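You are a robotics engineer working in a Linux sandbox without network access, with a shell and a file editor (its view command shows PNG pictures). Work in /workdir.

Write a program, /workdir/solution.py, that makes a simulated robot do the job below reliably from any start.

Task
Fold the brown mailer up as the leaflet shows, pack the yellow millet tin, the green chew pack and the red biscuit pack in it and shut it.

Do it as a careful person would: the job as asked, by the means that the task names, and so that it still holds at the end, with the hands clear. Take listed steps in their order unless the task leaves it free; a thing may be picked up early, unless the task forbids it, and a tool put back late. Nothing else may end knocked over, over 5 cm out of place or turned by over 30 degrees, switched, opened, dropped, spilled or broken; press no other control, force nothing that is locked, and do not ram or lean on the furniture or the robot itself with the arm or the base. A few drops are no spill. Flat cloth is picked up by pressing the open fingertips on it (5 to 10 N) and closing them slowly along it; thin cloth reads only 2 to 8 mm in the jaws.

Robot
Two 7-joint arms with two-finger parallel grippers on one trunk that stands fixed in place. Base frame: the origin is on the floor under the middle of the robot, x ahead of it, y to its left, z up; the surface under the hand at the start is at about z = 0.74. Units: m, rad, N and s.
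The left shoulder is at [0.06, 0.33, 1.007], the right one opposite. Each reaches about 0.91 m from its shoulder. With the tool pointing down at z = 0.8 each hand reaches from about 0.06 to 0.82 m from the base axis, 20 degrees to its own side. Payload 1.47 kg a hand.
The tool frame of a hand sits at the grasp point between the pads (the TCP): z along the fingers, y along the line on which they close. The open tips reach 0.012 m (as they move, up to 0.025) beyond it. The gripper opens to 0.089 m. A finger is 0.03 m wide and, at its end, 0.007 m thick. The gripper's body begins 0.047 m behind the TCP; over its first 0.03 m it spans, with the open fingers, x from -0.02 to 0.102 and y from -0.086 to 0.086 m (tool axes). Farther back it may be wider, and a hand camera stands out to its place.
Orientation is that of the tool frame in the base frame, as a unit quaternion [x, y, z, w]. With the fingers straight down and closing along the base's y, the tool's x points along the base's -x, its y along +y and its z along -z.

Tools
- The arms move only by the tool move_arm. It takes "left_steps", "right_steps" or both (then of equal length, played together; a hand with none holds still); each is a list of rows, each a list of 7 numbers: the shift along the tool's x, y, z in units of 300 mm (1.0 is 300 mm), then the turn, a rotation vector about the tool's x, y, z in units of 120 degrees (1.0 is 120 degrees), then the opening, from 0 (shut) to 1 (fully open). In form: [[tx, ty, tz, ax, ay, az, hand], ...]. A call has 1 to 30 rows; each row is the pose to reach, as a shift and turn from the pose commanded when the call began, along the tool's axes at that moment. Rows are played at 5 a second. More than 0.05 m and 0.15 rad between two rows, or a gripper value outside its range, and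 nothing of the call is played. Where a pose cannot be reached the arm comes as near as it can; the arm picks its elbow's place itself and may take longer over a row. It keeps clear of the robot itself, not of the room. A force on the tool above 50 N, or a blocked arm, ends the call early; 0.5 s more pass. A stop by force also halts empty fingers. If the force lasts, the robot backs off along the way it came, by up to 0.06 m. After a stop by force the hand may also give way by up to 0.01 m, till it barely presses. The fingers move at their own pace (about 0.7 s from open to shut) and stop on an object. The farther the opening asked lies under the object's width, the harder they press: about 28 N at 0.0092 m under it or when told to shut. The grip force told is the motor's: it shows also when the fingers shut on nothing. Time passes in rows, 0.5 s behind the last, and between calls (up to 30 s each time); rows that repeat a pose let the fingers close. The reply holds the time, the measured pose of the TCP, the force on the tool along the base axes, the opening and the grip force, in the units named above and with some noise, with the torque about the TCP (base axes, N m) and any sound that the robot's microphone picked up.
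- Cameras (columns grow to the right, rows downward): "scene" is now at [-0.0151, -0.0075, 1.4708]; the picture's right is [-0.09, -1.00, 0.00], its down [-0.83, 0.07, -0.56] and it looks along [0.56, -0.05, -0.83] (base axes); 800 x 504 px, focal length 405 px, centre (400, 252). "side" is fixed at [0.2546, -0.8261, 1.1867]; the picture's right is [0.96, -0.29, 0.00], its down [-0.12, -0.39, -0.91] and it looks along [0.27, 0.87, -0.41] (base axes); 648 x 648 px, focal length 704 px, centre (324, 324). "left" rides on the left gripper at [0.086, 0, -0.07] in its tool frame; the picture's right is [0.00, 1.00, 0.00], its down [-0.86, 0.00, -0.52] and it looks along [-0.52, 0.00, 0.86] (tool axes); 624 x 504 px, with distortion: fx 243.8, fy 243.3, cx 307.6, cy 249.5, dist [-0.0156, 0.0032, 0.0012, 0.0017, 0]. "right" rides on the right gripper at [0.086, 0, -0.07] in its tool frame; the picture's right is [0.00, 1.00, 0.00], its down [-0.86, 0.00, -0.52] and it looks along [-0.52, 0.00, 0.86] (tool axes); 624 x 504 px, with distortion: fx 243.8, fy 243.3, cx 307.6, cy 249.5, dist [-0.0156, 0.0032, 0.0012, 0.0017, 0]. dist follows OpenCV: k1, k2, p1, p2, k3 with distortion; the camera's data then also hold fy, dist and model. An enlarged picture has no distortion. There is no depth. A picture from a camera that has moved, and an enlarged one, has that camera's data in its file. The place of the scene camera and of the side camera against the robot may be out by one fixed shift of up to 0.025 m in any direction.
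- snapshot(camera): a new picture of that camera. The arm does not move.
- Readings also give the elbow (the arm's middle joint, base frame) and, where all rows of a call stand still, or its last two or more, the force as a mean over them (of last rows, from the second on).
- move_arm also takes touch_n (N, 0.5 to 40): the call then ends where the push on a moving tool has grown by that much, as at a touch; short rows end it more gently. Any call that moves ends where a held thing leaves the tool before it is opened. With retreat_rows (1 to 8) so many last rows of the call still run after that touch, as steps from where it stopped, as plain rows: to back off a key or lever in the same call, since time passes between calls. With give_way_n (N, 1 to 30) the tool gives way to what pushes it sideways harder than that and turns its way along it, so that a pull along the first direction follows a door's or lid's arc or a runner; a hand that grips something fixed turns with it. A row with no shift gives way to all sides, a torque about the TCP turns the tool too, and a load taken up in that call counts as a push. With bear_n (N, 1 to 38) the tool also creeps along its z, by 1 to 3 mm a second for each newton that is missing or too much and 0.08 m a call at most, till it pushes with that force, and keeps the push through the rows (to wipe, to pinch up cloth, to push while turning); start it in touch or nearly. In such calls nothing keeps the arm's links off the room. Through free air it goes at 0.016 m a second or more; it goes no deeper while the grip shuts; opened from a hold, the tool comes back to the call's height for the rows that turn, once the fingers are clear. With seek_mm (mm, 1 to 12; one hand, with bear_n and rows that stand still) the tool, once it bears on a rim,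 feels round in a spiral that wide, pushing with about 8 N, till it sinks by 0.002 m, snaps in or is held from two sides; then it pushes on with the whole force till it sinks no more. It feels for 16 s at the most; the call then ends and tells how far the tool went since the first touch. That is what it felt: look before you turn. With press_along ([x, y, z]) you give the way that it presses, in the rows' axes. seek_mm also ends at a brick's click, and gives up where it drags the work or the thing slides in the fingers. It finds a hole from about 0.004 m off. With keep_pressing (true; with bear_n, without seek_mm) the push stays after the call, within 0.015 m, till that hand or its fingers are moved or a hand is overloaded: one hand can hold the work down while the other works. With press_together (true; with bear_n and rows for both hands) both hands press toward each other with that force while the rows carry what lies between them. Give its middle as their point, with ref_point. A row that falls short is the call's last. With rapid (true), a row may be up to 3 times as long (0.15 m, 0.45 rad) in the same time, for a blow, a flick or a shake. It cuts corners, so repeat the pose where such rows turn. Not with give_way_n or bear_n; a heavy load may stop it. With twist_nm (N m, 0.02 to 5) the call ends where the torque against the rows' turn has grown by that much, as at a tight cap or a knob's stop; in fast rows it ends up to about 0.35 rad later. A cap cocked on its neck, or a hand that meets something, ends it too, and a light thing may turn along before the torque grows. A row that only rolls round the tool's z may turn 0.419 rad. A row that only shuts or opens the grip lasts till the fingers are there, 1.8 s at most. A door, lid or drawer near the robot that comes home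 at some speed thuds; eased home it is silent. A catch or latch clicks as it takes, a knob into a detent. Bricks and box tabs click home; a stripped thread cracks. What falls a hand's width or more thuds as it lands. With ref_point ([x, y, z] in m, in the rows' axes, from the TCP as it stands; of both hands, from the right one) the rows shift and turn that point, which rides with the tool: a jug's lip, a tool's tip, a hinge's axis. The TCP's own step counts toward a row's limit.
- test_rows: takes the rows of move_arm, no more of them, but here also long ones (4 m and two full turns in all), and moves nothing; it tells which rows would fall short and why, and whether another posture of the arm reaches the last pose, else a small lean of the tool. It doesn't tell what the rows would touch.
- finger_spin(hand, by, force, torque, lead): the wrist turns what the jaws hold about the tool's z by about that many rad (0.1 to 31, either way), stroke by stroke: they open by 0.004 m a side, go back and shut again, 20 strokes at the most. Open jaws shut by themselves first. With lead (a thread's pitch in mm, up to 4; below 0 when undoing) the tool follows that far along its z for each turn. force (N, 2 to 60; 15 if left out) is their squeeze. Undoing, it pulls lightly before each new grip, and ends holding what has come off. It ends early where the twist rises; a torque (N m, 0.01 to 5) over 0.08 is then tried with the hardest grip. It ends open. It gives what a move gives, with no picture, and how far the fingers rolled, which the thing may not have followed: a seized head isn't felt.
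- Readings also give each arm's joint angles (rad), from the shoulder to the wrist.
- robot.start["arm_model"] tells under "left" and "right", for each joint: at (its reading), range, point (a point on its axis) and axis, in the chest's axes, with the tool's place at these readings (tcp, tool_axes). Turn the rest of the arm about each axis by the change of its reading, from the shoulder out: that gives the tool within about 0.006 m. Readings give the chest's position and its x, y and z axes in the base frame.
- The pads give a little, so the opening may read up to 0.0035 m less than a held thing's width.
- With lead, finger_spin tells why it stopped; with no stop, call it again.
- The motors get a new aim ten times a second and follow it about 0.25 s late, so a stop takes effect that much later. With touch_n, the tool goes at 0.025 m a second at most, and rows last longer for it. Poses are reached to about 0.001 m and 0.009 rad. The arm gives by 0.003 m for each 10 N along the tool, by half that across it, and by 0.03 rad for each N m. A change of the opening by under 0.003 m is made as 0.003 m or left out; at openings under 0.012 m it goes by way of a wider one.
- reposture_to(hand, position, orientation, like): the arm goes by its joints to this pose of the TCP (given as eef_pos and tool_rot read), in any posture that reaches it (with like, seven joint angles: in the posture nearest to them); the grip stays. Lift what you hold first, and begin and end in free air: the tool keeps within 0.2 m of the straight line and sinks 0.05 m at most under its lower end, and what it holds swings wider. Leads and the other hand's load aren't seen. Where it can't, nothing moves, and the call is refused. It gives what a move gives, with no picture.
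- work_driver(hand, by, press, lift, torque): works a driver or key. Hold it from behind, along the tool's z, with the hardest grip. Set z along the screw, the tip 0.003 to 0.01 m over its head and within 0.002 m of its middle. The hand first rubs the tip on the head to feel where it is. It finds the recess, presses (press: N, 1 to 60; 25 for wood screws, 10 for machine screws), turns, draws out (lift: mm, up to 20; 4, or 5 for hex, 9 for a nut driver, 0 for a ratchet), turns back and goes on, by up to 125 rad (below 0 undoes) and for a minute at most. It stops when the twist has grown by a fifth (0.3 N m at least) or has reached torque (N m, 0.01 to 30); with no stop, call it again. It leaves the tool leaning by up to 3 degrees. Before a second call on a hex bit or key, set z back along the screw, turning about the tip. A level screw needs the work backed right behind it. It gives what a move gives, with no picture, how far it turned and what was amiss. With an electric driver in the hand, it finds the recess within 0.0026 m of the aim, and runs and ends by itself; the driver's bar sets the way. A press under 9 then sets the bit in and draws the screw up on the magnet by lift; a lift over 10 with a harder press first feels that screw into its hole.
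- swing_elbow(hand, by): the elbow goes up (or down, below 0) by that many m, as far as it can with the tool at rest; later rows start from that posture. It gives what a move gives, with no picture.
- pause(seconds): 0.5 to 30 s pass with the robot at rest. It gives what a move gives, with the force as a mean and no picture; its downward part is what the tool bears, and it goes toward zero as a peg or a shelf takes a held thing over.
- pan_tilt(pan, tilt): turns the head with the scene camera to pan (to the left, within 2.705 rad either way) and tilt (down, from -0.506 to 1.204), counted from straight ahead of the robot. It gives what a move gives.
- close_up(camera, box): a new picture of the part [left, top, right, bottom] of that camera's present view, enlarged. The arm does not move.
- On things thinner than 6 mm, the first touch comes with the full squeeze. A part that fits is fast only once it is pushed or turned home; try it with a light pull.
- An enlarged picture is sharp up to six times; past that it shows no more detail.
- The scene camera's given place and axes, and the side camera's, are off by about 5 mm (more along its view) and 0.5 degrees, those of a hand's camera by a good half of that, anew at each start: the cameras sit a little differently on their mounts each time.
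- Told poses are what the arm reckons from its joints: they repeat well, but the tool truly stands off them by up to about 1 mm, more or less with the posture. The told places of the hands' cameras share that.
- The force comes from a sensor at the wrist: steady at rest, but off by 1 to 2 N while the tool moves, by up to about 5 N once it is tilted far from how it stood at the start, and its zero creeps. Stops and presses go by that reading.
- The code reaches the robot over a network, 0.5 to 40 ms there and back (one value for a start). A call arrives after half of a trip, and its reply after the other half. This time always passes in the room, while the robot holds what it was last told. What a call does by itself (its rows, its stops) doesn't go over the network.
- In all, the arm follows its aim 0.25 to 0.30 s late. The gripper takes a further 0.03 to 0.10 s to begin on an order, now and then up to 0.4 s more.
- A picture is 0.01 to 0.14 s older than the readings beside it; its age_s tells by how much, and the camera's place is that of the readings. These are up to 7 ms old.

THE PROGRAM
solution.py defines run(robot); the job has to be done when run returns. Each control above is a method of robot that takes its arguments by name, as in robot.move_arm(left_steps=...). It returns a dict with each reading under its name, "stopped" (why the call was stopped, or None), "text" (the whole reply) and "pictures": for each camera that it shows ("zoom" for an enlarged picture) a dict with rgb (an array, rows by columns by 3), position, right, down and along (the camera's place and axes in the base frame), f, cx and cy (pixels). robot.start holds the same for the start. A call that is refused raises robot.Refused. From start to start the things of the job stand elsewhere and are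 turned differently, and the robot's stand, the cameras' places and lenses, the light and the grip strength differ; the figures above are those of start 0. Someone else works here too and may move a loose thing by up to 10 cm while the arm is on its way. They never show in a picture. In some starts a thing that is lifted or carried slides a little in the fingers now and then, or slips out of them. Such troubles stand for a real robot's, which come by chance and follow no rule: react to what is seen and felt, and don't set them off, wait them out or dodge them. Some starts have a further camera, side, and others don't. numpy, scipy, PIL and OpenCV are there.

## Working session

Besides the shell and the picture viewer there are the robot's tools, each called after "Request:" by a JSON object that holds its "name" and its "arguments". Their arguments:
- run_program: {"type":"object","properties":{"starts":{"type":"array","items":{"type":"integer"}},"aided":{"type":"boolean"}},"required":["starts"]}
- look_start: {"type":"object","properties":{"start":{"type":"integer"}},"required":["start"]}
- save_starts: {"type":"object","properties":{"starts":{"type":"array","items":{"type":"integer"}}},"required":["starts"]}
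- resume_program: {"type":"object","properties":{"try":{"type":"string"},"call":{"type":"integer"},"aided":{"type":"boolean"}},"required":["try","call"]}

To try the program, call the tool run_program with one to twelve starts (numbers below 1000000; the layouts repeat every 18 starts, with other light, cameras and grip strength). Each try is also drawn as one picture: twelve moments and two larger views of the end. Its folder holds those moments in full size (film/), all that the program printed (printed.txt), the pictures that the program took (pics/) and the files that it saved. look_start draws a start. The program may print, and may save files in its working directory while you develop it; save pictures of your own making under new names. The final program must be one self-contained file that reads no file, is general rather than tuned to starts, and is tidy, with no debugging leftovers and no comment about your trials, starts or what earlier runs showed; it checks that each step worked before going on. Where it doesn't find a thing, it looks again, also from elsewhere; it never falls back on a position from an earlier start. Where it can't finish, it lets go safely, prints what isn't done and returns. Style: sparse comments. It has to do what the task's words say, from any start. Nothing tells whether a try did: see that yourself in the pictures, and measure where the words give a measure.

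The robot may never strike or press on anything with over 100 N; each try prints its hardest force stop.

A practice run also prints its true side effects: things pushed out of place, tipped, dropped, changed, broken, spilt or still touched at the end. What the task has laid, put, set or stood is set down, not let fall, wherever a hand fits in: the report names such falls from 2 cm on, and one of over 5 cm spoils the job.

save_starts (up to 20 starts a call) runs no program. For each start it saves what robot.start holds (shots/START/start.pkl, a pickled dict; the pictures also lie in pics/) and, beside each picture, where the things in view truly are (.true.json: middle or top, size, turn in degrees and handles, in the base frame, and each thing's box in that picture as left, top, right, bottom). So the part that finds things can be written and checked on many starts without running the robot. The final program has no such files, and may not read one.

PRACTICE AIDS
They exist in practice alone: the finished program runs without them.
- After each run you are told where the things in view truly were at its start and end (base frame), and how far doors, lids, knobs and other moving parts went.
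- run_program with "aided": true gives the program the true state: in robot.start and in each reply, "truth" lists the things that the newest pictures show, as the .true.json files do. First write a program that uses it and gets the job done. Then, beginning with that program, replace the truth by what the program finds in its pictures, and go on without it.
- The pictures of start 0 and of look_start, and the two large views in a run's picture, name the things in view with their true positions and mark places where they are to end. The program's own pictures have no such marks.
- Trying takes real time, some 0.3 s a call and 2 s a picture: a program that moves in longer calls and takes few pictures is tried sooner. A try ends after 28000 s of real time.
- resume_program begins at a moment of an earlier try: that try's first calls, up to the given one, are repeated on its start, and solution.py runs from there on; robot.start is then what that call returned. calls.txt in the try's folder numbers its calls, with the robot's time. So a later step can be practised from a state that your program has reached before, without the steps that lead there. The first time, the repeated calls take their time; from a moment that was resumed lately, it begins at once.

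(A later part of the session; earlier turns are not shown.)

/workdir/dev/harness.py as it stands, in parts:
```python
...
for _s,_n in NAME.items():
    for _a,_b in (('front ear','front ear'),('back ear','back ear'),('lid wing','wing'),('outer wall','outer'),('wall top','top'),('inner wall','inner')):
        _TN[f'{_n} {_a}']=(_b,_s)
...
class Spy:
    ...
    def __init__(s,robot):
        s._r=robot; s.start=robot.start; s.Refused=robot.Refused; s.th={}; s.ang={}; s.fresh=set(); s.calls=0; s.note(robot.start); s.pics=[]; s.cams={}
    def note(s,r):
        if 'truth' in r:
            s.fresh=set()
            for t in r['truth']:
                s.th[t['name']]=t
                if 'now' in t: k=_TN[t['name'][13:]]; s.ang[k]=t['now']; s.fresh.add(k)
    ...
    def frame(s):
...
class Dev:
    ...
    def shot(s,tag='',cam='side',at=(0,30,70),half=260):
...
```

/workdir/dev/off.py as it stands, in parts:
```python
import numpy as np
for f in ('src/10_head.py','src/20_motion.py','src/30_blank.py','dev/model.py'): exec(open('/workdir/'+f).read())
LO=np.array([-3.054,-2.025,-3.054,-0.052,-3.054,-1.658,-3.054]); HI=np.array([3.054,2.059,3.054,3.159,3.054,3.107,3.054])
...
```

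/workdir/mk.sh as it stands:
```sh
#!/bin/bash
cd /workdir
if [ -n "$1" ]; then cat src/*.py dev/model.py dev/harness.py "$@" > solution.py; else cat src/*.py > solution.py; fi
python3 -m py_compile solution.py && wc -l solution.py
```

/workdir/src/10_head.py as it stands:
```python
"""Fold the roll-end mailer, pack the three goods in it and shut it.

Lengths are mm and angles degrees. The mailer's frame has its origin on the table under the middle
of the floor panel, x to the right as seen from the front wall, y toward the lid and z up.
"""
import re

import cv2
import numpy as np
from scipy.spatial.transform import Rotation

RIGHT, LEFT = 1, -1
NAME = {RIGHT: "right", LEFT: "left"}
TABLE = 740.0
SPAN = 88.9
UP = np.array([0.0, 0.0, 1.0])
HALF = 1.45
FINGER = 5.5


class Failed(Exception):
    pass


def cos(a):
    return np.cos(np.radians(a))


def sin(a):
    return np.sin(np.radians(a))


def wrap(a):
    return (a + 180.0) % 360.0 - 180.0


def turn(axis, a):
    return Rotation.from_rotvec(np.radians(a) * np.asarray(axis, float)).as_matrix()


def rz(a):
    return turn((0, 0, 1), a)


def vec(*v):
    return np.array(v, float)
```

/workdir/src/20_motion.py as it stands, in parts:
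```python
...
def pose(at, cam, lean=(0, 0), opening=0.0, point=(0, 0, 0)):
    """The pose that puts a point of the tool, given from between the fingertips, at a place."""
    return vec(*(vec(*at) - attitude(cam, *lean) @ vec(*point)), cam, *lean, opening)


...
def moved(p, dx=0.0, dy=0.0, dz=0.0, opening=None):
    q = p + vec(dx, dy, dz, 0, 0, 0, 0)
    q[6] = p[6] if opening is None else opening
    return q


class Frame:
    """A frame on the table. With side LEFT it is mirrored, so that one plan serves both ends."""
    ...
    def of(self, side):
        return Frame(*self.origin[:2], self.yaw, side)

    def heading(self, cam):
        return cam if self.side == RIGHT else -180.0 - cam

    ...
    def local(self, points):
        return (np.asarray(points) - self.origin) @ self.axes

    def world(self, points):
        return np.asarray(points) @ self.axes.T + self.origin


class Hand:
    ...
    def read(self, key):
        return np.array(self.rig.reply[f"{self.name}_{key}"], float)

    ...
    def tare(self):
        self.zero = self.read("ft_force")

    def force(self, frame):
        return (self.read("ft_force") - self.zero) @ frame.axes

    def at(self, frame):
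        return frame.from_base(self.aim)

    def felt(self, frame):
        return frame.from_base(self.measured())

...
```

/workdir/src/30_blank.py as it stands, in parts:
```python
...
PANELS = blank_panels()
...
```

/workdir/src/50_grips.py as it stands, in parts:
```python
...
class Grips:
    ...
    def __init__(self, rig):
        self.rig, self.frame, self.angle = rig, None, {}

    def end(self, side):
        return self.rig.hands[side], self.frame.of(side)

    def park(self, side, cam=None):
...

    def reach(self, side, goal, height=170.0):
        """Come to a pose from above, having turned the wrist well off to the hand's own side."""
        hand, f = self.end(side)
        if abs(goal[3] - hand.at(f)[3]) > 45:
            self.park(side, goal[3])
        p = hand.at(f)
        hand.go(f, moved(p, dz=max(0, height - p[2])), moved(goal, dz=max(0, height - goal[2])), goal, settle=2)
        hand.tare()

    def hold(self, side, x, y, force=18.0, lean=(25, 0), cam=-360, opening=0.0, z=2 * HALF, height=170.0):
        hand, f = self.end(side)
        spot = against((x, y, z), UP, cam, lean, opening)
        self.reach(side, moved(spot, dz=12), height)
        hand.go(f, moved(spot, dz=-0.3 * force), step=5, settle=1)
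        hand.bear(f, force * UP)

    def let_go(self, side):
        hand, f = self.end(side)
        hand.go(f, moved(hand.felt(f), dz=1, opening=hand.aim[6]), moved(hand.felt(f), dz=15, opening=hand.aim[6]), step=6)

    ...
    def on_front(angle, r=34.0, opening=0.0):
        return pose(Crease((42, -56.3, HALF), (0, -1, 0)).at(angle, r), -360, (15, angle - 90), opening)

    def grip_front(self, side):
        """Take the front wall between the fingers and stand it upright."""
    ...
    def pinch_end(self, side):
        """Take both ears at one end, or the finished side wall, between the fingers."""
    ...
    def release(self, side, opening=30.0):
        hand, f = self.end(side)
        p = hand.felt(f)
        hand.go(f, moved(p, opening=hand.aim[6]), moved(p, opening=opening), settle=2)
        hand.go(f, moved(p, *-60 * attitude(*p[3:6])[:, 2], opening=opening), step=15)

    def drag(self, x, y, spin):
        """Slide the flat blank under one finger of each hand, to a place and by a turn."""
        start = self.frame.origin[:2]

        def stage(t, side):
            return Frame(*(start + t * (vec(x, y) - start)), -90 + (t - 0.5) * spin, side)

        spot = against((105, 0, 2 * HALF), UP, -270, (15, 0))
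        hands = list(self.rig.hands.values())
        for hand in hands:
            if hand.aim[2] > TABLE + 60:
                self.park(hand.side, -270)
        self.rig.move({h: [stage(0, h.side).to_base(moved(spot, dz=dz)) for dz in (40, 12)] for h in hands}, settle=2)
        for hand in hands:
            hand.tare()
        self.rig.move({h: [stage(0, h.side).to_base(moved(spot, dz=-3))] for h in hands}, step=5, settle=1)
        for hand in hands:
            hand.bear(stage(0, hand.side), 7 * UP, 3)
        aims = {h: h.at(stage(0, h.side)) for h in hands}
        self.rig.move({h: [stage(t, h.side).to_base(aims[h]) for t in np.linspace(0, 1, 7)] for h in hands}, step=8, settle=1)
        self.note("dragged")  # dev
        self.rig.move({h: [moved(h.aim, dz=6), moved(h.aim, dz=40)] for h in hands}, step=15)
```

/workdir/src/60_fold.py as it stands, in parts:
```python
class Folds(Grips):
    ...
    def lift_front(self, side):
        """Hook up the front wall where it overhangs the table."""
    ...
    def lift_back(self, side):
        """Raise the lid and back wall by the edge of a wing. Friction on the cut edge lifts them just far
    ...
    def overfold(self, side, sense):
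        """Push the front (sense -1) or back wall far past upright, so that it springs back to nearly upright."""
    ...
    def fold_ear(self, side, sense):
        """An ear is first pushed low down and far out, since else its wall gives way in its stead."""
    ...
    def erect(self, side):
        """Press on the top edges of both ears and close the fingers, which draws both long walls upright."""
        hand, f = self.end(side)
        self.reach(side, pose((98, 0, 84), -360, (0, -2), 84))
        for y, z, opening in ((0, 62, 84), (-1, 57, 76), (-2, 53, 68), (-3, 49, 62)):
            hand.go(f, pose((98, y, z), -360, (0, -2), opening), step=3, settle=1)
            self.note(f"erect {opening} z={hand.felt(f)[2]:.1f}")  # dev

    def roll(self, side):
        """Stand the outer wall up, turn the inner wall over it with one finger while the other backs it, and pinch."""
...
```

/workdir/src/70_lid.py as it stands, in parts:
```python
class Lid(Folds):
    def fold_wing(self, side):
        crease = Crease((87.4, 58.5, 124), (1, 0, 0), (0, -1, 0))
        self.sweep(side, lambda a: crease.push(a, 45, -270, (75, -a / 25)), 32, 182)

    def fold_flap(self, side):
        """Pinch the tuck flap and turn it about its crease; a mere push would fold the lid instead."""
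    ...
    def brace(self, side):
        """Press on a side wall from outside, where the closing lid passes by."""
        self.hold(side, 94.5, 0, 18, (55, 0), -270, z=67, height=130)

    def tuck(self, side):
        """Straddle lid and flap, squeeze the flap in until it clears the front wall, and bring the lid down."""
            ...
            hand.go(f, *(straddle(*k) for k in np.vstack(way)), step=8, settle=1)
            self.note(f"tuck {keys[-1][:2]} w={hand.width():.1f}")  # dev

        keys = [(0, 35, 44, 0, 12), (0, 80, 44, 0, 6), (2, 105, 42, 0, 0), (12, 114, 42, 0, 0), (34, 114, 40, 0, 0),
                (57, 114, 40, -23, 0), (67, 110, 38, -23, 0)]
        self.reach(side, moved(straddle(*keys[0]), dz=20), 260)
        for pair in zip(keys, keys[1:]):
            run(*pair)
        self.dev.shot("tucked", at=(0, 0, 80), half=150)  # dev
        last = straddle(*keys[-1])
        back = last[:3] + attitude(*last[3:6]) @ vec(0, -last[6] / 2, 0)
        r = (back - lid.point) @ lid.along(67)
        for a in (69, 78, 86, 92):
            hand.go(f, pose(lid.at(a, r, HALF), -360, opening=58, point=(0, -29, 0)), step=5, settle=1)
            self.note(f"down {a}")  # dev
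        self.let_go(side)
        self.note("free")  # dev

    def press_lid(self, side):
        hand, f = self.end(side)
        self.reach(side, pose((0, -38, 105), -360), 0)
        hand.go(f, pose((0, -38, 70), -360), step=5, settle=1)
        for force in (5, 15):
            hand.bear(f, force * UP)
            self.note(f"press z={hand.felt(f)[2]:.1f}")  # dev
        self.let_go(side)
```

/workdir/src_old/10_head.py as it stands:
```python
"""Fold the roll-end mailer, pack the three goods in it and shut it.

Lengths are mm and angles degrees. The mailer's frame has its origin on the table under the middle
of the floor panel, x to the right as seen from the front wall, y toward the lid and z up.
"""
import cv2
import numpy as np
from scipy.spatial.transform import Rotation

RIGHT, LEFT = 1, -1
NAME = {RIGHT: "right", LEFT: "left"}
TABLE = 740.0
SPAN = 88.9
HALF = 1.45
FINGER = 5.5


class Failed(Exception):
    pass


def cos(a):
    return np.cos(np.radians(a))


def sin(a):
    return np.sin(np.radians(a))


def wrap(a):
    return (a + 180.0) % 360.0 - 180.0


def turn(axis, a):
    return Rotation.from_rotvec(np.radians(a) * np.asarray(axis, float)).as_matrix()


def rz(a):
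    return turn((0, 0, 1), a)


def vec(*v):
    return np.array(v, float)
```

```bash
cd /workdir; cat > src/80_goods.py <<'E'


class Packing(Lid):
    def take(self, name, fetch=False):
        """Pick up one of the goods by its long sides, or, if it lies far off, with the hand leaning back."""
        for _ in range(4):
            x, y, yaw = self.find(name)
            side = RIGHT if y < 0 else LEFT
            hand, home = self.rig.hands[side], Frame(450, 0, side=side)
            spot = home.local(vec(x, y, TABLE + 5))
            arm = spot[:2] - SHOULDER
            length, width = GOODS[name].size
            back = np.degrees(np.arctan2(-arm[1], -arm[0]))
            cam = back if GOODS[name].round else home.heading(yaw - home.yaw)
            far = np.linalg.norm(arm) > 680
            if far and abs(cos(cam - back)) < 0.7:
                cam, width = cam + 90, length
            cam = -150 - (-150 - cam) % 180
            lean = 25 * np.sign(cos(cam - back)) * vec(cos(cam), sin(cam)) if far else (0, 0)
            grasp = pose(spot + 4 * far * UP, cam, lean, min(width + 36, SPAN))
            self.reach(side, moved(grasp, dz=65), 90, home)
            again = self.find(name, hand)
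            if np.hypot(again[0] - x, again[1] - y) > 15 or abs(sin(again[2] - yaw)) > 0.2:
                continue
            grasp[:2] = home.local(vec(*again[:2], 0))[:2]
            if hand.go(home, moved(grasp, dz=22), step=20) and hand.go(home, grasp, step=5, touch_n=6):
                hand.go(home, moved(grasp, opening=width + 6), moved(grasp, opening=width - 4), settle=4)
                self.note(f"took {name} w={hand.width():.1f}")  # dev
                if abs(hand.width() - width) < 4.5:
                    hand.load = name, width
                    hand.go(home, moved(hand.at(home), dz=26), step=10, settle=1)
                    self.check_load(hand)
                    return hand, home
            hand.go(home, moved(hand.at(home), opening=grasp[6]), moved(grasp, dz=65), step=15)
        raise Failed(f"could not take the {name}")

    @staticmethod
    def check_load(hand):
        name, width = hand.load
        if hand.width() < width - 3.7:
            raise Failed(f"the {name} slipped out of the fingers")

    def put(self, hand, f, goal):
        """Lower what the hand holds until it stands, and let go."""
        name, width = hand.load
        hand.go(f, moved(goal, dz=8, opening=hand.aim[6]), step=15, settle=2)
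        self.check_load(hand)
        hand.tare()
        for dz in (4, 1, -1, -3):
            hand.go(f, moved(goal, dz=dz, opening=hand.aim[6]), step=2, settle=1)
            if hand.force(f)[2] > 1.5:
                break
        self.note(f"put {dz} w={hand.width():.1f}")  # dev
        hand.load = None
        free = moved(hand.felt(f), opening=goal[6])
        hand.go(f, free, settle=3)
        hand.go(f, moved(free, dz=12), moved(free, dz=90), step=15)

    def in_the_way(self, x, y):
        """Whether a thing there would be met by the blank or the fingers, or lies at the end of the arm's reach."""
        start, goal = self.frame.world(MIDDLE)[:2], vec(self.edge + 150, 0)
        t = np.clip((vec(x, y) - start) @ (goal - start) / max(np.sum((goal - start) ** 2), 1), 0, 1)
        swept = np.linalg.norm(vec(x, y) - start - t * (goal - start)) < 305
        return swept or abs(y) < 325 or np.hypot(x - 60, abs(y) - 330) > 680

    def set_aside(self, name):
        x, y, _ = self.find(name)
        others = [self.goods[other][:2] for other in GOODS if other != name]
        spots = [(u, np.sign(y) * v) for u in np.arange(max(self.edge + 60, 400), min(self.edge + 400, 680), 20)
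                 for v in np.arange(340, 520, 20)]
        spots = [s for s in spots if not self.in_the_way(s[0], s[1] - 12 * np.sign(y))
                 and all(np.hypot(s[0] - u, s[1] - v) > 115 for u, v in others) and self.bare(*s)]
        if not spots:
            raise Failed(f"no room for the {name}")
        spot = min(spots, key=lambda s: np.hypot(s[0] - x, s[1] - y))
        hand, home = self.take(name)
        goal = hand.at(home)
        goal[:2] = home.local(vec(*spot, 0))[:2]
        hand.go(home, goal, step=25)
        self.put(hand, home, moved(goal, dz=-26, opening=min(hand.load[1] + 24, SPAN)))
        self.goods[name] = (*spot, self.goods[name][2])

    def pack(self, name):
        """The outer two go in with the hand tilted, as its knuckles would else stand on the side wall."""
        hand, home = self.take(name)
        opening, x = hand.aim[6], hand.side * GOODS[name].slot
        tilt = -18 * np.sign(x) * (abs(x) > 20)
        hand.go(home, pose((275, -10, 32), np.clip(hand.at(home)[3], -300, -150), opening=opening), step=25)
        self.check_load(hand)
        self.look()
        f, width = self.frame.of(hand.side), hand.load[1]
        goal = pose((x, 2, 2.9 + 5 * cos(tilt) + width / 2 * abs(sin(tilt))), -90, (tilt, -3), width + (10 if tilt else 6))
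        hand.go(f, pose((250, -20, 32), -120, opening=opening), pose((190, -20, 90), -105, opening=opening),
                moved(goal, dy=-12, dz=82, opening=opening), moved(goal, dz=60, opening=opening), step=25)
        self.put(hand, f, goal)
        self.park(hand.side, -120)
E
cat > src/90_job.py <<'E'


class Job(Packing):
    def clear_table(self):
        for name in GOODS:
            self.find(name)
        for _ in range(6):
            strays = [name for name in GOODS if self.in_the_way(*self.goods[name][:2])]
            if not strays:
                return
            self.set_aside(max(strays, key=lambda name: abs(self.goods[name][1])))

    def line_up(self):
        """Bring the blank square to the table's edge, with its front wall overhanging."""
        for _ in range(14):
            self.look()
            spin, middle = wrap(-90 - self.frame.yaw), self.frame.world(MIDDLE)[:2]
            shift = vec(self.edge + (147 if abs(spin) < 46 else 190), 0) - middle
            self.note(f"line {shift} {spin:.1f}")  # dev
            if abs(spin) < 2.5 and abs(shift[0]) < 5 and abs(shift[1]) < 25:
                return
            if middle[0] > self.edge + 215 and abs(spin) > 30:
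                spin = 0
            self.drag(middle, shift * (1.12, 1.0), np.clip(1.2 * spin, -55, 55))
        raise Failed("the blank does not follow the fingers")

    def raise_front(self):
        self.line_up()
        self.park(RIGHT, -270)
        self.hold(LEFT, 0, 8, 20, (25, 10))
        self.look()
        self.lift_front(RIGHT)
        self.park(RIGHT, -379)
        self.let_go(LEFT)

    def raise_back(self):
        self.hold(LEFT, 0, 0, 18, (20, -25), height=0)
        self.look()
        self.lift_back(RIGHT)
        self.park(RIGHT)
        self.let_go(LEFT)

    def crease_walls(self):
        self.hold(LEFT, 185, 0, 20, opening=88)
        for sense in (1, -1):
            self.look()
            self.overfold(RIGHT, sense)
            self.park(RIGHT, -360 if sense > 0 else -270)
        self.let_go(LEFT)

    def fold_ears(self, side):
        hand, f = self.end(-side)
        self.grip_front(-side)
        hand.go(Frame(min(500, self.edge + 240), 0, side=-side), hand.at(f), step=10, settle=1)
        self.look()
        self.fold_ear(side, 1)
        self.fold_ear(side, -1)
        self.park(side, -360)
        hand, f = self.end(-side)
        hand.go(f, self.on_front(62), step=8, settle=1)
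        self.release(-side)
        self.park(-side, -270 if side == RIGHT else -90)

    def roll_side(self, side):
        if side == LEFT:
            self.erect(side)
        self.pinch_end(-side)
        if side == LEFT:
            self.let_go(side)
        self.park(side, -270)
        self.look()
        self.roll(side)
        self.park(side, -90 if side == LEFT else -270)
        self.release(-side)
        self.park(-side, -270)

    def fold_wings(self, side):
        self.grip_front(-side)
        self.look()
        self.fold_wing(side)
        if side == LEFT:
            self.fold_flap(side)
        self.park(side, -360 if side == RIGHT else -270)
        self.release(-side)
        self.park(-side, -270 if side == RIGHT else -360)

    def shut(self):
        self.brace(LEFT)
        self.look()
        self.tuck(RIGHT)
        self.let_go(LEFT)
        self.park(LEFT)
        self.press_lid(RIGHT)
        self.park(RIGHT)

    def steps(self):
        def folded(least, *panels):
            return lambda: all(self.angle[p] > least for p in panels)

        yield "making room", self.clear_table, lambda: not any(self.in_the_way(*self.find(n)[:2]) for n in GOODS)
        yield "raising the front wall", self.raise_front, folded(25, "front")
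        yield "raising the back wall", self.raise_back, folded(25, "back")
        yield "creasing the long walls", self.crease_walls, folded(58, "front", "back")
        for s in (RIGHT, LEFT):
            yield f"folding the {NAME[s]} ears", partial(self.fold_ears, s), folded(72, ("front ear", s), ("back ear", s))
        for s in (LEFT, RIGHT):
            yield f"rolling the {NAME[s]} wall", partial(self.roll_side, s), folded(80, ("outer", s), ("inner", s))
        for name in GOODS:
            yield f"packing the {name}", partial(self.pack, name), partial(self.packed, name)
        yield "folding the right wing", partial(self.fold_wings, RIGHT), folded(75, ("wing", RIGHT))
        yield "folding the left wing and the flap", partial(self.fold_wings, LEFT), folded(75, ("wing", LEFT))
        yield "shutting the lid", self.shut, folded(84, "lid")

    def packed(self, name):
        x, y, _ = self.frame.local(vec(*self.find(name)[:2], 0))
        return abs(x) < 70 and abs(y) < 35
E
python3 - <<'E'
s=open('src/10_head.py').read()
s=s.replace("import re\n","import re\nfrom collections import namedtuple\nfrom functools import partial\n")
s=s.replace("FINGER = 5.5\n",'''FINGER = 5.5
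SHOULDER = np.array([330.0, -390.0])
MIDDLE = np.array([0.0, 45.0, 0.0])

Good = namedtuple("Good", "size round slot")
GOODS = {
    "green chew pack": Good((75, 34), False, 56),
    "red biscuit pack": Good((60, 42), False, -52),
    "yellow millet tin": Good((51, 51), True, 4),
}
''')
open('src/10_head.py','w').write(s)
s=open('src/50_grips.py').read()
s=s.replace('''    def reach(self, side, goal, height=170.0):
        """Come to a pose from above, having turned the wrist well off to the hand's own side."""
        hand, f = self.end(side)
''','''    def reach(self, side, goal, height=170.0, frame=None):
        """Come to a pose from above, having turned the wrist well off to the hand's own side."""
        hand, f = self.rig.hands[side], frame or self.frame.of(side)
''')
s=s.replace("self.rig, self.frame, self.angle = rig, None, {}","self.rig, self.frame, self.angle, self.goods = rig, None, {}, {}")
a=s.index("    def drag("); b=s.index("        def stage(t")
s=s[:a]+'''    def drag(self, start, shift, spin):
        """Slide and turn the flat blank under one finger of each hand."""
'''+s[b:]
s=s.replace("Frame(*(start + t * (vec(x, y) - start)), -90","Frame(*(start + t * shift), -90")
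s=s.replace('''            if hand.aim[2] > TABLE + 60:
                self.park(hand.side, -270)''','''            if hand.aim[2] > TABLE + 60:
                self.park(hand.side, -270)''')
open('src/50_grips.py','w').write(s)
s=open('src/70_lid.py').read()
a=s.index("        hand.go(f, pose((0, -38, 70)")
s=s[:a]+'''        hand.go(f, pose((0, -38, 68), -360), step=5, settle=2)
        self.note(f"press z={hand.felt(f)[2]:.1f}")  # dev
        self.let_go(side)
'''
s=s.replace('        self.dev.shot("tucked", at=(0, 0, 80), half=150)  # dev\n','')
open('src/70_lid.py','w').write(s)
E
cat > dev/p1.py <<'E'
def aided(robot):
    j,spy=start(robot); j.data=[]
    def find(name,hand=None):
        if hand is not None: keep(spy.snapshot(camera=hand.name)['pictures'][hand.name],'hand '+name)
        if name not in spy.seen:
            for c in ('scene','left','right'):
                spy.snapshot(camera=c)
                if name in spy.seen: break
        t=spy.th[name]; j.goods[name]=(1000*t['centre'][0],1000*t['centre'][1],0 if GOODS[name].round else t['yaw'])
        return j.goods[name]
    def keep(p,tag):
        p=dict(p); n=len(j.data); cv2.imwrite(f'v{n:03d}.jpg',p.pop('rgb')[...,::-1],[cv2.IMWRITE_JPEG_QUALITY,96])
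        f=spy.frame(); j.data.append(dict(tag=tag,pic=p,frame=(*f.origin[:2],f.yaw),ang=dict(spy.ang),fresh=set(spy.fresh),th=dict(spy.th),call=spy.calls,edge=j.edge,
            reply={k:v for k,v in j.rig.reply.items() if k not in('pictures','truth','text')}))
        pickle.dump(j.data,open('views.pkl','wb'))
    def look():
        c=j.cam; v=spy.frame().world((0,50,50))/1000-np.array(c['position']); z=v@c['along']
        u=c['cx']+c['f']*(v@c['right'])/z; w=c['cy']+c['f']*(v@c['down'])/z; d=c['f']*0.27/z; H,W=c['rgb'].shape[:2]
        keep(spy.close_up(camera='scene',box=[int(max(0,u-1.2*d)),int(max(0,w-d)),int(min(W,u+1.2*d)),int(min(H,w+d))])['pictures']['zoom'],j.stage)
        j.frame=spy.frame(); j.angle={k:spy.ang.get(k,0) for k in PANELS}
    j.stage='start'; j.find,j.look,j.keep,j.bare=find,look,keep,lambda x,y:-600<y<500
    r=spy.pan_tilt(pan=0,tilt=0.95); j.rig.reply=r; j.cam=spy.snapshot(camera='scene')['pictures']['scene']
    return j,spy
def go(j,spy,first=0,last=99):
    for name,act,done in list(j.steps())[first:last]:
        j.stage=name; t0=spy.calls
        try: act()
        except Failed as e: print('FAILED',name,e); j.note('CHECK'); j.dev.shot('fail','scene'); return
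        j.look(); ok=done(); print(f'== {name} {ok} calls {t0}-{spy.calls}'); j.note('CHECK')
        if not ok: j.dev.shot('fail','scene'); return
    print('DONE',[(n[:3],j.frame.local(1000*np.array(spy.th[n]['centre'])),spy.th[n]['yaw']-j.frame.yaw) for n in GOODS])
E
cat > dev/t1.py <<'E'
def run(robot):
    j,spy=aided(robot)
    for s in (RIGHT,LEFT): j.park(s,-120)
    j.look(); go(j,spy)
E
python3 - <<'E'
s=open('dev/harness.py').read()
s=s.replace("            s.fresh=set()\n            for t","            s.fresh=set(); s.seen={t['name'] for t in r['truth']}\n            for t")
open('dev/harness.py','w').write(s)
E
./mk.sh dev/p1.py dev/t1.py
```

```text
1062 solution.py
```

Request:
{"name": "run_program", "arguments": {"starts": [0,4], "aided": true}}

```text
start 0: the program ran to its end; ended at 484 s after 249 calls; force stops 0; side effects: none; picture: runs/045_start0/film.png
truly, at the start (base frame, m): brown mailer middle [0.453, -0.07, 0.741], turned -69.0 degrees; yellow millet tin middle [0.6, 0.274, 0.748], turned 97.0 degrees; brown mailer inside top [0.457, -0.068, 0.743], turned -69.0 degrees; green chew pack middle [0.386, -0.354, 0.748], turned 30.0 degrees; red biscuit pack middle [0.571, -0.404, 0.748], turned -151.0 degrees; brown mailer left wall top middle [0.393, 0.087, 0.741], turned to 0.0 degrees (shut 90.0, open 0.0); brown mailer left inner wall middle [0.38, 0.12, 0.741], turned to 0.0 degrees (shut 90.0, open 0.0); brown mailer left outer wall middle [0.406, 0.053, 0.741], turned to -0.0 degrees (shut 90.0, open 0.0); brown mailer right front ear middle [0.414, -0.213, 0.741], turned to -0.0 degrees (shut 90.0, open 0.0); brown mailer left front ear middle [0.328, 0.011, 0.741], turned to -0.0 degrees (shut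 90.0, open 0.0); brown mailer left back ear middle [0.493, 0.074, 0.741], turned to 0.0 degrees (shut 90.0, open 0.0); brown mailer right outer wall middle [0.501, -0.192, 0.741], turned to -0.0 degrees (shut 90.0, open 0.0); brown mailer right wall top middle [0.514, -0.226, 0.741], turned to 0.0 degrees (shut 90.0, open 0.0); brown mailer right inner wall middle [0.527, -0.26, 0.741], turned to 0.0 degrees (shut 90.0, open 0.0); brown mailer front wall middle [0.37, -0.102, 0.741], turned to 0.0 degrees (shut 90.0, open 0.0); brown mailer left lid wing middle [0.579, 0.098, 0.741], turned to 0.0 degrees (shut 90.0, open 0.0)
truly, at the end (base frame, m): brown mailer middle [0.503, -0.003, 0.741], turned -93.0 degrees; yellow millet tin middle [0.6, 0.34, 0.748], turned 97.0 degrees; brown mailer inside top [0.507, -0.004, 0.743], turned -93.0 degrees; green chew pack middle [0.386, -0.354, 0.748], turned 30.0 degrees; red biscuit pack middle [0.571, -0.404, 0.748], turned -151.0 degrees; brown mailer right lid wing middle [0.559, -0.118, 0.862], turned to 1.2 degrees (shut 90.0, open 0.0); brown mailer right wall top middle [0.496, -0.143, 0.796], turned to 55.1 degrees (shut 90.0, open 0.0); brown mailer left lid wing middle [0.571, 0.105, 0.862], turned to 0.0 degrees (shut 90.0, open 0.0); brown mailer right inner wall middle [0.497, -0.112, 0.812], turned to 50.2 degrees (shut 90.0, open 0.0); brown mailer left wall top middle [0.508, 0.092, 0.808], turned to 89.8 degrees (shut 90.0, open 0.0); brown mailer right outer wall middle [0.497, -0.123, 0.767], turned to 50.3 degrees (shut 90.0, open 0.0); brown mailer right front ear middle [0.465, -0.098, 0.774], turned to 87.7 degrees (shut 90.0, open 0.0); brown mailer left front ear middle [0.475, 0.093, 0.774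], turned to 89.5 degrees (shut 90.0, open 0.0); brown mailer tuck flap middle [0.57, -0.007, 0.946], turned to -0.0 degrees (shut 90.0, open 0.0); brown mailer left outer wall middle [0.508, 0.095, 0.775], turned to 89.6 degrees (shut 90.0, open 0.0); brown mailer right back ear middle [0.53, -0.102, 0.774], turned to 84.8 degrees (shut 90.0, open 0.0)
truly, parts that move: brown mailer left wall top turns from 90 (shut) to 0 (open) degrees: 0 at the start, -0.5 to 95.4 on the way, 89.8 at the end; brown mailer left inner wall turns from 90 (shut) to 0 (open) degrees: 0 at the start, 0 to 109.4 on the way, 89.6 at the end; brown mailer left outer wall turns from 90 (shut) to 0 (open) degrees: -0 at the start, -0 to 90.4 on the way, 89.6 at the end; brown mailer right front ear turns from 90 (shut) to 0 (open) degrees: -0 at the start, -15.6 to 168.8 on the way, 87.7 at the end; brown mailer left front ear turns from 90 (shut) to 0 (open) degrees: -0 at the start, -15.6 to 167.7 on the way, 89.5 at the end; brown mailer left back ear turns from 90 (shut) to 0 (open) degrees: 0 at the start, -12.4 to 160.4 on the way, 89.5 at the end; brown mailer right outer wall turns from 90 (shut) to 0 (open) degrees: -0 at the start, -0 to 90.4 on the way, 50.3 at the end; brown mailer right wall top turns from 90 (shut) to 0 (open) degrees: 0 at the start, 0 to 99.4 on the way, 55.1 at the end
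ing=0 back=85 lid=-5 Fl[0.3 0.4 9.5] !l:link-lid4,link-Lwing0
#191 pinch w=3.0 d[-0.1  0.2]/-0.2 RfE=90 RbE=90 Fl[0.3 0.3 8.5] !l:link-lid3,link-Lwing0
#199 under d[0.  0.4]/-0.2 Ltop=5 Linner=5 Louter=10 LbE=83 lid=-2 Fr[ 1.3 -1.4  3.5] Fl[-0.8  0.4 -0.6]
#200 outer d[-0.3 -0. ]/0.1 Louter=88 LfE=89 LbE=89 Fr[0.6 0.4 2.7]
#201 top d[ 0.1 -0.4]/0.4 Ltop=80 Linner=10 Louter=90 Fr[ 1.2 -0.   2.9] Fl[-1.7 -0.3  2.6]
#202 150 w=34.6 d[0.  0.6]/-0.2 Ltop=95 Linner=53 Fr[0.6 0.6 2.8] Fl[ 0.3 -1.3  2.9] !aa8
#203 inner w=19.8 d[-2.3  0.5]/-0.2 tilt1 Ltop=85 Linner=81 Louter=89 Router=1 Fr[-1.3 -0.7  3.2] Fl[2.7 0.1 0.3] !aa19
#204 pinch w=9.1 d[-1.   1.3]/-0.2 Ltop=71 Linner=109 Fr[-0.4  0.1  3.5] !aa20
#205 cage w=14.4 d[-1.   0.3]/-0.2 Ltop=77 Linner=102 Fr[-0.1  0.9  2.3] !aa20
  >>#206 heard: click, click
#208 pressed z=20.0 d[-0.6 -0.1]/0.1 Ltop=85 Linner=95 Fr[-0.6  0.2  3.6] Fl[ 0.2 -0.3 12.5] !aa24 !l:body-LfE0,body-Louter1,body-Ltop0,body-Linner1
#210 pressed z=18.9 d[-0.6 -0.1]/0.1 Ltop=92 Linner=89 Louter=90 Fr[-0.  -1.2  5.5] Fl[-0.9 -2.  26.1] !aa24 !l:body-LfE0,body-Louter0,body-Ltop0,body-Linner1
#212 released d[-0.3 -0. ]/0.1  Fr[-0.5 -0.4  5.2]
== rolling the left wall True calls 183-219
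#219 CHECK d[0. 0.]/0.0 Ltop=91 Linner=89 Louter=90 RfE=88 LfE=90 LbE=90 front=88 RbE=83 back=87 Fl[-0.6  0.9 -0.7]
#222 pinch w=9.5 d[-0.  0.]/0.0 
#227 under d[0.7 0.9]/0.0 Router=10 Rtop=6 Rinner=5 Fr[ 0.8 -0.2 -0.4] Fl[-0.4 -0.2  2.6]
#228 outer d[0.2 1. ]/0.1 RfE=89 Router=88 Fl[-1.2 -2.4  5.7]
#229 top d[-0.1  1. ]/0.1 Router=90 Rtop=79 Rinner=10 RbE=90 Fr[1.2 0.3 2.9] Fl[-1.6  0.7  3. ]
#230 150 w=34.6 d[-0.1  2. ]/0.7 Rtop=99 Rinner=48 Fr[-0.7 -0.9  0.9] Fl[-1.3 -1.8  6.3] !aa3
#231 inner w=20.9 d[2.2 2.1]/0.4 tilt1 Router=89 Rtop=91 Rinner=73 Fr[-3.3 -1.2 -0.3] Fl[1.7 0.7 3.8] !aa12
#232 pinch w=18.6 d[2.8 2.2]/0.7 tilt1 Rtop=84 Rinner=83 Fr[-3.  -1.2  0.3] Fl[2.3 0.7 3.8] !aa14
#233 cage w=18.6 d[2.9 1.8]/0.4 tilt1  Fl[2.4 0.9 3.9] !aa14
#236 pressed z=31.1 d[2.8 2.2]/0.7 Rtop=82 Rinner=86 Fr[-0.1  0.1 13.5] Fl[3.  2.2 4.2] !aa15 !r:link-Router4
#239 pressed z=26.9 d[2.8 2.2]/0.7 Rinner=87 Fr[ 0.5  0.9 24.4] Fl[3.2 2.3 3.5] !aa16 !r:body-Router4,body-Rtop2,body-Rinner2
#241 released d[ 1.  -0.9]/-0.6 Router=84 Rtop=58 Rinner=52 RbE=89 Fr[3.8 0.8 0.4] Fl[ 0.8 -1.4  5. ]
== rolling the right wall False calls 219-248
#248 CHECK d[0. 0.]/0.0 Ltop=90 Linner=90 Louter=90 RfE=88 LfE=90 LbE=90 Router=50 Rtop=55 Rinner=50 front=88 RbE=85 back=88 Fr[3.3 0.6 0.4]

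start 4: the program ran to its end; ended at 525 s after 277 calls; force stops 0; side effects: none; picture: runs/045_start4/film.png
truly, at the start (base frame, m): brown mailer middle [0.493, 0.005, 0.741], turned -80.0 degrees; yellow millet tin middle [0.658, 0.289, 0.748], turned -5.0 degrees; brown mailer inside top [0.497, 0.005, 0.743], turned -80.0 degrees; green chew pack middle [0.63, -0.179, 0.748], turned 116.0 degrees; red biscuit pack middle [0.618, -0.366, 0.748], turned -173.0 degrees; brown mailer left outer wall middle [0.471, 0.134, 0.741], turned to -0.0 degrees (shut 90.0, open 0.0); brown mailer left wall top middle [0.464, 0.17, 0.741], turned to 0.0 degrees (shut 90.0, open 0.0); brown mailer left front ear middle [0.386, 0.108, 0.741], turned to -0.0 degrees (shut 90.0, open 0.0); brown mailer left inner wall middle [0.458, 0.205, 0.741], turned to 0.0 degrees (shut 90.0, open 0.0); brown mailer left back ear middle [0.559, 0.138, 0.741], turned to 0.0 degrees (shut 90.0, open 0.0); brown mailer front wall middle [0.405, -0.01, 0.741], turned to 0.0 degrees (shut 90.0, open 0.0); brown mailer back wall middle [0.582, 0.02, 0.741], turned to -0.0 degrees (shut 90.0, open 0.0); brown mailer left lid wing middle [0.649, 0.145, 0.741], turned to 0.0 degrees (shut 90.0, open 0.0); brown mailer lid middle [0.668, 0.035, 0.741], turned to -0.0 degrees (shut 90.0, open 0.0); brown mailer right front ear middle [0.427, -0.129, 0.741], turned to -0.0 degrees (shut 90.0, open 0.0); brown mailer right inner wall middle [0.528, -0.196, 0.741], turned to 0.0 degrees (shut 90.0, open 0.0)
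truly, at the end (base frame, m): brown mailer middle [0.503, -0.002, 0.741], turned -93.0 degrees; yellow millet tin middle [0.648, 0.34, 0.748], turned -5.0 degrees; brown mailer inside top [0.507, -0.002, 0.743], turned -93.0 degrees; green chew pack middle [0.419, -0.308, 0.748], turned 120.0 degrees; red biscuit pack middle [0.618, -0.366, 0.748], turned -173.0 degrees; brown mailer left lid wing middle [0.577, 0.105, 0.862], turned to 0.1 degrees (shut 90.0, open 0.0); brown mailer right outer wall middle [0.498, -0.1, 0.775], turned to 89.8 degrees (shut 90.0, open 0.0); brown mailer right wall top middle [0.498, -0.097, 0.809], turned to 69.5 degrees (shut 90.0, open 0.0); brown mailer right lid wing middle [0.563, -0.117, 0.862], turned to 1.2 degrees (shut 90.0, open 0.0); brown mailer right back ear middle [0.532, -0.099, 0.775], turned to 89.5 degrees (shut 90.0, open 0.0); brown mailer right front ear middle [0.464, -0.095, 0.775], turned to 89.5 degrees (shut 90.0, open 0.0); brown mailer right inner wall middle [0.498, -0.093, 0.777], turned to 108.7 degrees (shut 90.0, open 0.0); brown mailer left wall top middle [0.509, 0.093, 0.809], turned to 71.5 degrees (shut 90.0, open 0.0); brown mailer left front ear middle [0.475, 0.095, 0.775], turned to 89.5 degrees (shut 90.0, open 0.0); brown mailer left outer wall middle [0.509, 0.096, 0.775], turned to 89.8 degrees (shut 90.0, open 0.0); brown mailer left inner wall middle [0.509, 0.089, 0.777], turned to 107.6 degrees (shut 90.0, open 0.0)
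truly, parts that move: brown mailer left outer wall turns from 90 (shut) to 0 (open) degrees: -0 at the start, -0.2 to 90.4 on the way, 89.8 at the end; brown mailer left wall top turns from 90 (shut) to 0 (open) degrees: 0 at the start, -0.5 to 93 on the way, 71.5 at the end; brown mailer left front ear turns from 90 (shut) to 0 (open) degrees: -0 at the start, -15.1 to 168.1 on the way, 89.5 at the end; brown mailer left inner wall turns from 90 (shut) to 0 (open) degrees: 0 at the start, 0 to 110.2 on the way, 107.6 at the end; brown mailer left back ear turns from 90 (shut) to 0 (open) degrees: 0 at the start, -14.1 to 160.9 on the way, 89.5 at the end; brown mailer front wall turns from 90 (shut) to 0 (open) degrees: 0 at the start, 0 to 144.4 on the way, 86 at the end; brown mailer back wall turns from 90 (shut) to 0 (open) degrees: -0 at the start, -0 to 143.6 on the way, 84.7 at the end; brown mailer left lid wing turns from 90 (shut) to 0 (open) degrees: 0 at the start, 0 to 1.2 on the way, 0.1 at the end
Fr[ 0.6 -0.9  4.1]
#222 outer d[-0.7  0.3]/0.3 Louter=88 LfE=89 LbE=89 Fr[ 0.1 -0.1  3.7]
#223 top d[0.  0.4]/0.3 Louter=90 Ltop=78 Linner=10 Fr[ 1.  -0.7  5.6] Fl[-1.5  0.3  1.8]
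#224 150 w=34.0 d[0.3 1.4]/-0.3 Ltop=93 Linner=55 Fr[0.5 0.4 3.6] Fl[ 0.9 -1.2  2.3] !aa9
#225 inner w=19.2 d[-2.4  1.3]/-0.3 tilt1 Louter=89 Ltop=85 Linner=82 Router=1 Fr[-0.9  0.3  3.7] Fl[ 3.4 -0.  -0.3] !aa18 !l:link-Louter4
#226 pinch w=9.6 d[-1.4  1.3]/-0.4 tilt1 Ltop=70 Linner=110 Fr[-0.   0.5  4.1] Fl[ 0.3 -1.  -1.9] !aa19
#227 cage w=13.6 d[-1.  1.]/-0.0  Fr[-0.9  1.5  3.4] !aa18
#229 pressed z=21.2 d[-1. -0.]/-0.0  Fr[ 0.  -0.5  5.2] Fl[-0.  -1.1 13.2] !aa23 !l:body-LfE1,body-Louter0,body-Ltop0,body-Linner0
#232 pressed z=20.3 d[-1. -0.]/-0.0 Linner=108 Fr[-1.1  1.5  2.9] Fl[ 0.2  1.  26.2] !aa23 !l:body-LfE0,body-Louter0,body-Ltop0,body-Linner0
#234 released d[-1. -0.]/-0.0  Fr[ 0.1 -1.7  6.1]
== rolling the left wall True calls 205-241
#241 CHECK d[0. 0.]/0.0 Louter=90 Ltop=70 LfE=90 Linner=109 LbE=90 front=87 back=85 RfE=87 RbE=83
#244 pinch w=9.2 d[ 1.2 -0.9]/-0.4 Linner=110
#249 under d[0.1 1.7]/0.5 tilt1 Rinner=5 Rtop=5 Router=10 Fl[-0.7 -0.6  3.4]
#250 outer d[0.1 1.3]/0.2 RfE=89 Router=88 Fl[0.4 0.5 3.6]
#251 top d[-0.9  1.3]/0.2 Rinner=10 Rtop=81 Router=90 RbE=90 Fr[-0.   0.6  1.7] Fl[-1.2  0.4  3.1]
#252 150 w=34.4 d[0.1 2.3]/0.7 Rinner=54 Rtop=94 Fr[-2.  -0.8  0.7] Fl[-0.2  1.2  4.9] !aa1 !r:link-Router3
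#253 inner w=19.6 d[2.1 1.4]/0.7 tilt1 Ltop=71 Rinner=82 Rtop=85 Router=89 Fr[-3.4 -0.4 -0.6] Fl[1.4 0.4 4. ] !aa12 !r:link-Router4 !l:link-Linner4
#254 pinch w=9.6 d[0.8 2. ]/0.4 tilt1 Rinner=110 Rtop=70 Fr[-1.1 -0.9 -2.2] Fl[0.2 1.  4.1] !aa13 !l:link-Linner4
#255 cage w=14.4 d[0.2 0.7]/0.4  Fl[0.3 1.3 4.5] !aa13
#257 pressed z=21.7 d[0.2 0.7]/0.4 Rinner=109 Fr[ 1.7 -1.6 12.9] Fl[0.6 0.6 4. ] !aa16 !r:body-RfE2,body-Router1,body-Rtop0,body-Rinner1
#259 pressed z=21.0 d[0.2 0.7]/0.4  Fr[ 0.2 -1.1 26.1] Fl[ 0.5 -0.3  6.1] !aa16 !r:body-RfE2,body-Router0,body-Rtop0,body-Rinner1
#261 released d[-0.1  0.6]/0.4  Fl[-0.4 -2.   6.3] !aa23
== rolling the right wall True calls 241-268
#268 CHECK d[0. 0.]/0.0 Louter=90 Ltop=72 LfE=90 Linner=108 LbE=90 front=86 back=85 lid=0 RfE=90 Rinner=109 Rtop=70 Router=90 RbE=90
#275 took green chew pack w=30.0 d[0. 0.]/0.0 
FAILED packing the green chew pack the green chew pack slipped out of the fingers
#276 CHECK d[0. 0.]/0.0 Louter=90 Ltop=72 LfE=90 Linner=108 LbE=90 front=86 back=85 RfE=90 Rinner=109 Rtop=70 Router=90 RbE=90
```

```bash
cd /workdir; grep -v "^#.*erect\|carry" runs/045_start4/printed.txt | cut -c1-165 | head -75; ls runs/045_start4 | head -5; ls -la --time-style=full-iso runs/045_start0/printed.txt runs/045_start4/printed.txt
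```

```text
layout 4
#14 took yellow millet tin w=50.8 d[0. 0.]/0.0 
#21 put -3 w=50.8 d[0. 0.]/0.0  Fl[-0.2 -0.1  2.3]
#28 took green chew pack w=33.6 d[0.2 0.3]/-0.3 
#35 put -3 w=33.6 d[0. 0.]/0.0  Fr[ 0.  -1.5  4.8]
== making room True calls 7-38
#38 CHECK d[0. 0.]/0.0 
#39 line [-42.3 -12.8] -9.9 d[0. 0.]/0.0 
#52 dragged d[ -2.3 -32.9]/-8.2  Fr[0.6 3.  6.4] Fl[-3.   1.6  7.4]
#54 line [-9.2 -2.7] -1.7 d[0. 0.]/0.0 
#62 dragged d[-0.2 -5.3]/-1.3  Fr[-0.2  3.   6.1] Fl[-0.9  2.5  5.9]
#64 line [-2.2 -1.2] -0.4 d[0. 0.]/0.0 
== raising the front wall True calls 38-93
#93 CHECK d[0. 0.]/0.0 front=46
#112 rest d[-0.2 -1.2]/-0.7 back=8 lid=0 Rwing=-1 Fl[-1.1 -3.2 17.5]
== raising the back wall True calls 93-130
#130 CHECK d[0. 0.]/0.0 front=46 back=44 lid=1 Rwing=1
#136 122 d[0.1 0.1]/0.4 lid=6 Rwing=6 Fl[-0.5 -2.  18. ]
#138 over 142 d[ 0.1 -0.4]/-0.1 LbE=-4 back=138 lid=1 RbE=-4 Rwing=1 Fr[0.6 2.3 6.9] Fl[-0.6 -2.3 18.5]
#139 over 148 d[ 0.1 -0.4]/-0.1 LbE=-8 back=141 RbE=-8 Fr[1.7 3.8 9.7] Fl[-0.5 -1.9 17.9]
#140 over 153 d[ 0.1 -0.4]/-0.1 LbE=-14 back=144 RbE=-14 Fr[ 1.8  3.9 12.2] Fl[-0.5 -1.8 17.8]
#142 free d[-0.  -0.9]/-0.3 LbE=-2 back=79 RbE=-2 Fl[-0.3 -1.8 17.6]
#147 122 d[0.2 4. ]/1.1 front=122 Fr[-0.2 -2.7  0.1] Fl[ 0.1 -1.4 18.2]
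#149 over 142 d[0.2 4. ]/1.1 LfE=-3 front=138 RfE=-3 Fr[ 0.8 -5.3  4.4] Fl[-0.1 -0.8 17.8]
#150 over 148 d[0.1 5.4]/1.3 LfE=-8 front=141 RfE=-8 Fr[ 1.4 -6.5  8.3] Fl[-0.  -0.7 17.1]
#151 over 153 d[0.1 6.2]/1.6 LfE=-15 front=144 back=77 RfE=-15 Fr[ 2.4 -7.6 11.8] Fl[ 0.3 -0.4 17. ]
#152 free d[0.1 6.2]/1.6 LfE=-3 front=80 RfE=-3 Fl[ 0.2 -0.7 17.3]
  >>#155 stopped in row 5 (left hand): the held thing left the tool; the commanded pose is now the measured one
== creasing the long walls True calls 130-157
#157 CHECK d[0. 0.]/0.0 LfE=-3 LbE=-2 front=80 back=77 RfE=-3 RbE=-2
#165 at d[-0.4 -0. ]/-0.1 front=90 back=73
#166 90 d[-0.   0.2]/0.0 back=84 RbE=89
#167 top d[-0.2  0.8]/0.2 back=63 RbE=160 Fr[ 0.  -0.9  0.4]
#168 free d[-0.   0.2]/0.0 RbE=83
#170 at d[-0.   0.2]/0.0 back=65
#171 90 d[-0.2  0.4]/0.2 RfE=88 Fr[0.9 0.3 0.6]
#172 top d[0. 0.]/0.0 back=66 RfE=168 Fl[-0.6 -0.9  0.5]
#173 free d[-0.   0.2]/0.0 RfE=87
== folding the right ears True calls 157-181
#181 CHECK d[0. 0.]/0.0 LfE=-3 LbE=-2 front=63 back=67 RfE=87 RbE=83
#189 at d[0. 0.]/0.0 front=90 Fr[-0.1  0.   1.9]
#190 90 d[ 0.2 -0.2]/-0.2 LbE=89 back=86 Fr[ 1.3 -0.5  2. ] Fl[-1.1  0.2  0.2]
#191 top d[0.2 0.6]/-0.2 LbE=161 back=63 Fr[1.1 0.3 1.3]
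#192 free d[0. 0.]/0.0 LbE=84 back=65 Lwing=1 Fr[0.3 0.3 1.3]
#194 at d[0. 0.]/0.0  Fr[-0.4  0.1  1.4]
#195 90 d[0.2 0.6]/-0.2 LfE=89 back=66 Fr[ 1.8 -0.   2. ] Fl[-0.9 -0.4  0.4]
#196 top d[0. 0.]/0.0 LfE=168 Fr[ 1.4 -0.5  1.7]
#197 free d[0. 0.]/0.0 LfE=88 Fr[ 0.6 -1.   2.1]
== folding the left ears True calls 181-205
#205 CHECK d[0. 0.]/0.0 LfE=88 LbE=84 front=63 back=66 RfE=87 RbE=83
#213 pinch w=2.8 d[ 0.1 -0. ]/-0.2 RfE=90 RbE=90 Fl[-0.1  0.1  8.7] !l:link-lid3,link-Lwing0
#221 under d[-0.4  0.2]/-0.1 Louter=10 Ltop=6 LfE=88 Linner=5 Lwing=0 Fr[ 0.6 -0.9  4.1]
#222 outer d[-0.7  0.3]/0.3 Louter=88 LfE=89 LbE=89 Fr[ 0.1 -0.1  3.7]
#223 top d[0.  0.4]/0.3 Louter=90 Ltop=78 Linner=10 Fr[ 1.  -0.7  5.6] Fl[-1.5  0.3  1.8]
#224 150 w=34.0 d[0.3 1.4]/-0.3 Ltop=93 Linner=55 Fr[0.5 0.4 3.6] Fl[ 0.9 -1.2  2.3] !aa9
#225 inner w=19.2 d[-2.4  1.3]/-0.3 tilt1 Louter=89 Ltop=85 Linner=82 Router=1 Fr[-0.9  0.3  3.7] Fl[ 3.4 -0.  -0.3] !aa18 !l:link-Louter4
#226 pinch w=9.6 d[-1.4  1.3]/-0.4 tilt1 Ltop=70 Linner=110 Fr[-0.   0.5  4.1] Fl[ 0.3 -1.  -1.9] !aa19
#227 cage w=13.6 d[-1.  1.]/-0.0  Fr[-0.9  1.5  3.4] !aa18
#229 pressed z=21.2 d[-1. -0.]/-0.0  Fr[ 0.  -0.5  5.2] Fl[-0.  -1.1 13.2] !aa23 !l:body-LfE1,body-Louter0,body-Ltop0,body-Linner0
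#232 pressed z=20.3 d[-1. -0.]/-0.0 Linner=108 Fr[-1.1  1.5  2.9] Fl[ 0.2  1.  26.2] !aa23 !l:body-LfE0,body-Louter0,body-Ltop0,body-Linner0
#234 released d[-1. -0.]/-0.0  Fr[ 0.1 -1.7  6.1]
== rolling the left wall True calls 205-241
#241 CHECK d[0. 0.]/0.0 Louter=90 Ltop=70 LfE=90 Linner=109 LbE=90 front=87 back=85 RfE=87 RbE=83
#244 pinch w=9.2 d[ 1.2 -0.9]/-0.4 Linner=110
#249 under d[0.1 1.7]/0.5 tilt1 Rinner=5 Rtop=5 Router=10 Fl[-0.7 -0.6  3.4]
#250 outer d[0.1 1.3]/0.2 RfE=89 Router=88 Fl[0.4 0.5 3.6]
#251 top d[-0.9  1.3]/0.2 Rinner=10 Rtop=81 Router=90 RbE=90 Fr[-0.   0.6  1.7] Fl[-1.2  0.4  3.1]
#252 150 w=34.4 d[0.1 2.3]/0.7 Rinner=54 Rtop=94 Fr[-2.  -0.8  0.7] Fl[-0.2  1.2  4.9] !aa1 !r:link-Router3
#253 inner w=19.6 d[2.1 1.4]/0.7 tilt1 Ltop=71 Rinner=82 Rtop=85 Router=89 Fr[-3.4 -0.4 -0.6] Fl[1.4 0.4 4. ] !aa12 !r:link-Router4 !l:link-Linner4
#254 pinch w=9.6 d[0.8 2. ]/0.4 tilt1 Rinner=110 Rtop=70 Fr[-1.1 -0.9 -2.2] Fl[0.2 1.  4.1] !aa13 !l:link-Linner4
#255 cage w=14.4 d[0.2 0.7]/0.4  Fl[0.3 1.3 4.5] !aa13
#257 pressed z=21.7 d[0.2 0.7]/0.4 Rinner=109 Fr[ 1.7 -1.6 12.9] Fl[0.6 0.6 4. ] !aa16 !r:body-RfE2,body-Router1,body-Rtop0,body-Rinner1
#259 pressed z=21.0 d[0.2 0.7]/0.4  Fr[ 0.2 -1.1 26.1] Fl[ 0.5 -0.3  6.1] !aa16 !r:body-RfE2,body-Router0,body-Rtop0,body-Rinner1
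#261 released d[-0.1  0.6]/0.4  Fl[-0.4 -2.   6.3] !aa23
== rolling the right wall True calls 241-268
calls.txt
film
film.png
pics
printed.txt
-rw-r--r-- 1 agent agent 7432 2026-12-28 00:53:52.880475113 +0000 runs/045_start0/printed.txt
-rw-r--r-- 1 agent agent 7750 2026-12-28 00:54:13.348475976 +0000 runs/045_start4/printed.txt
```

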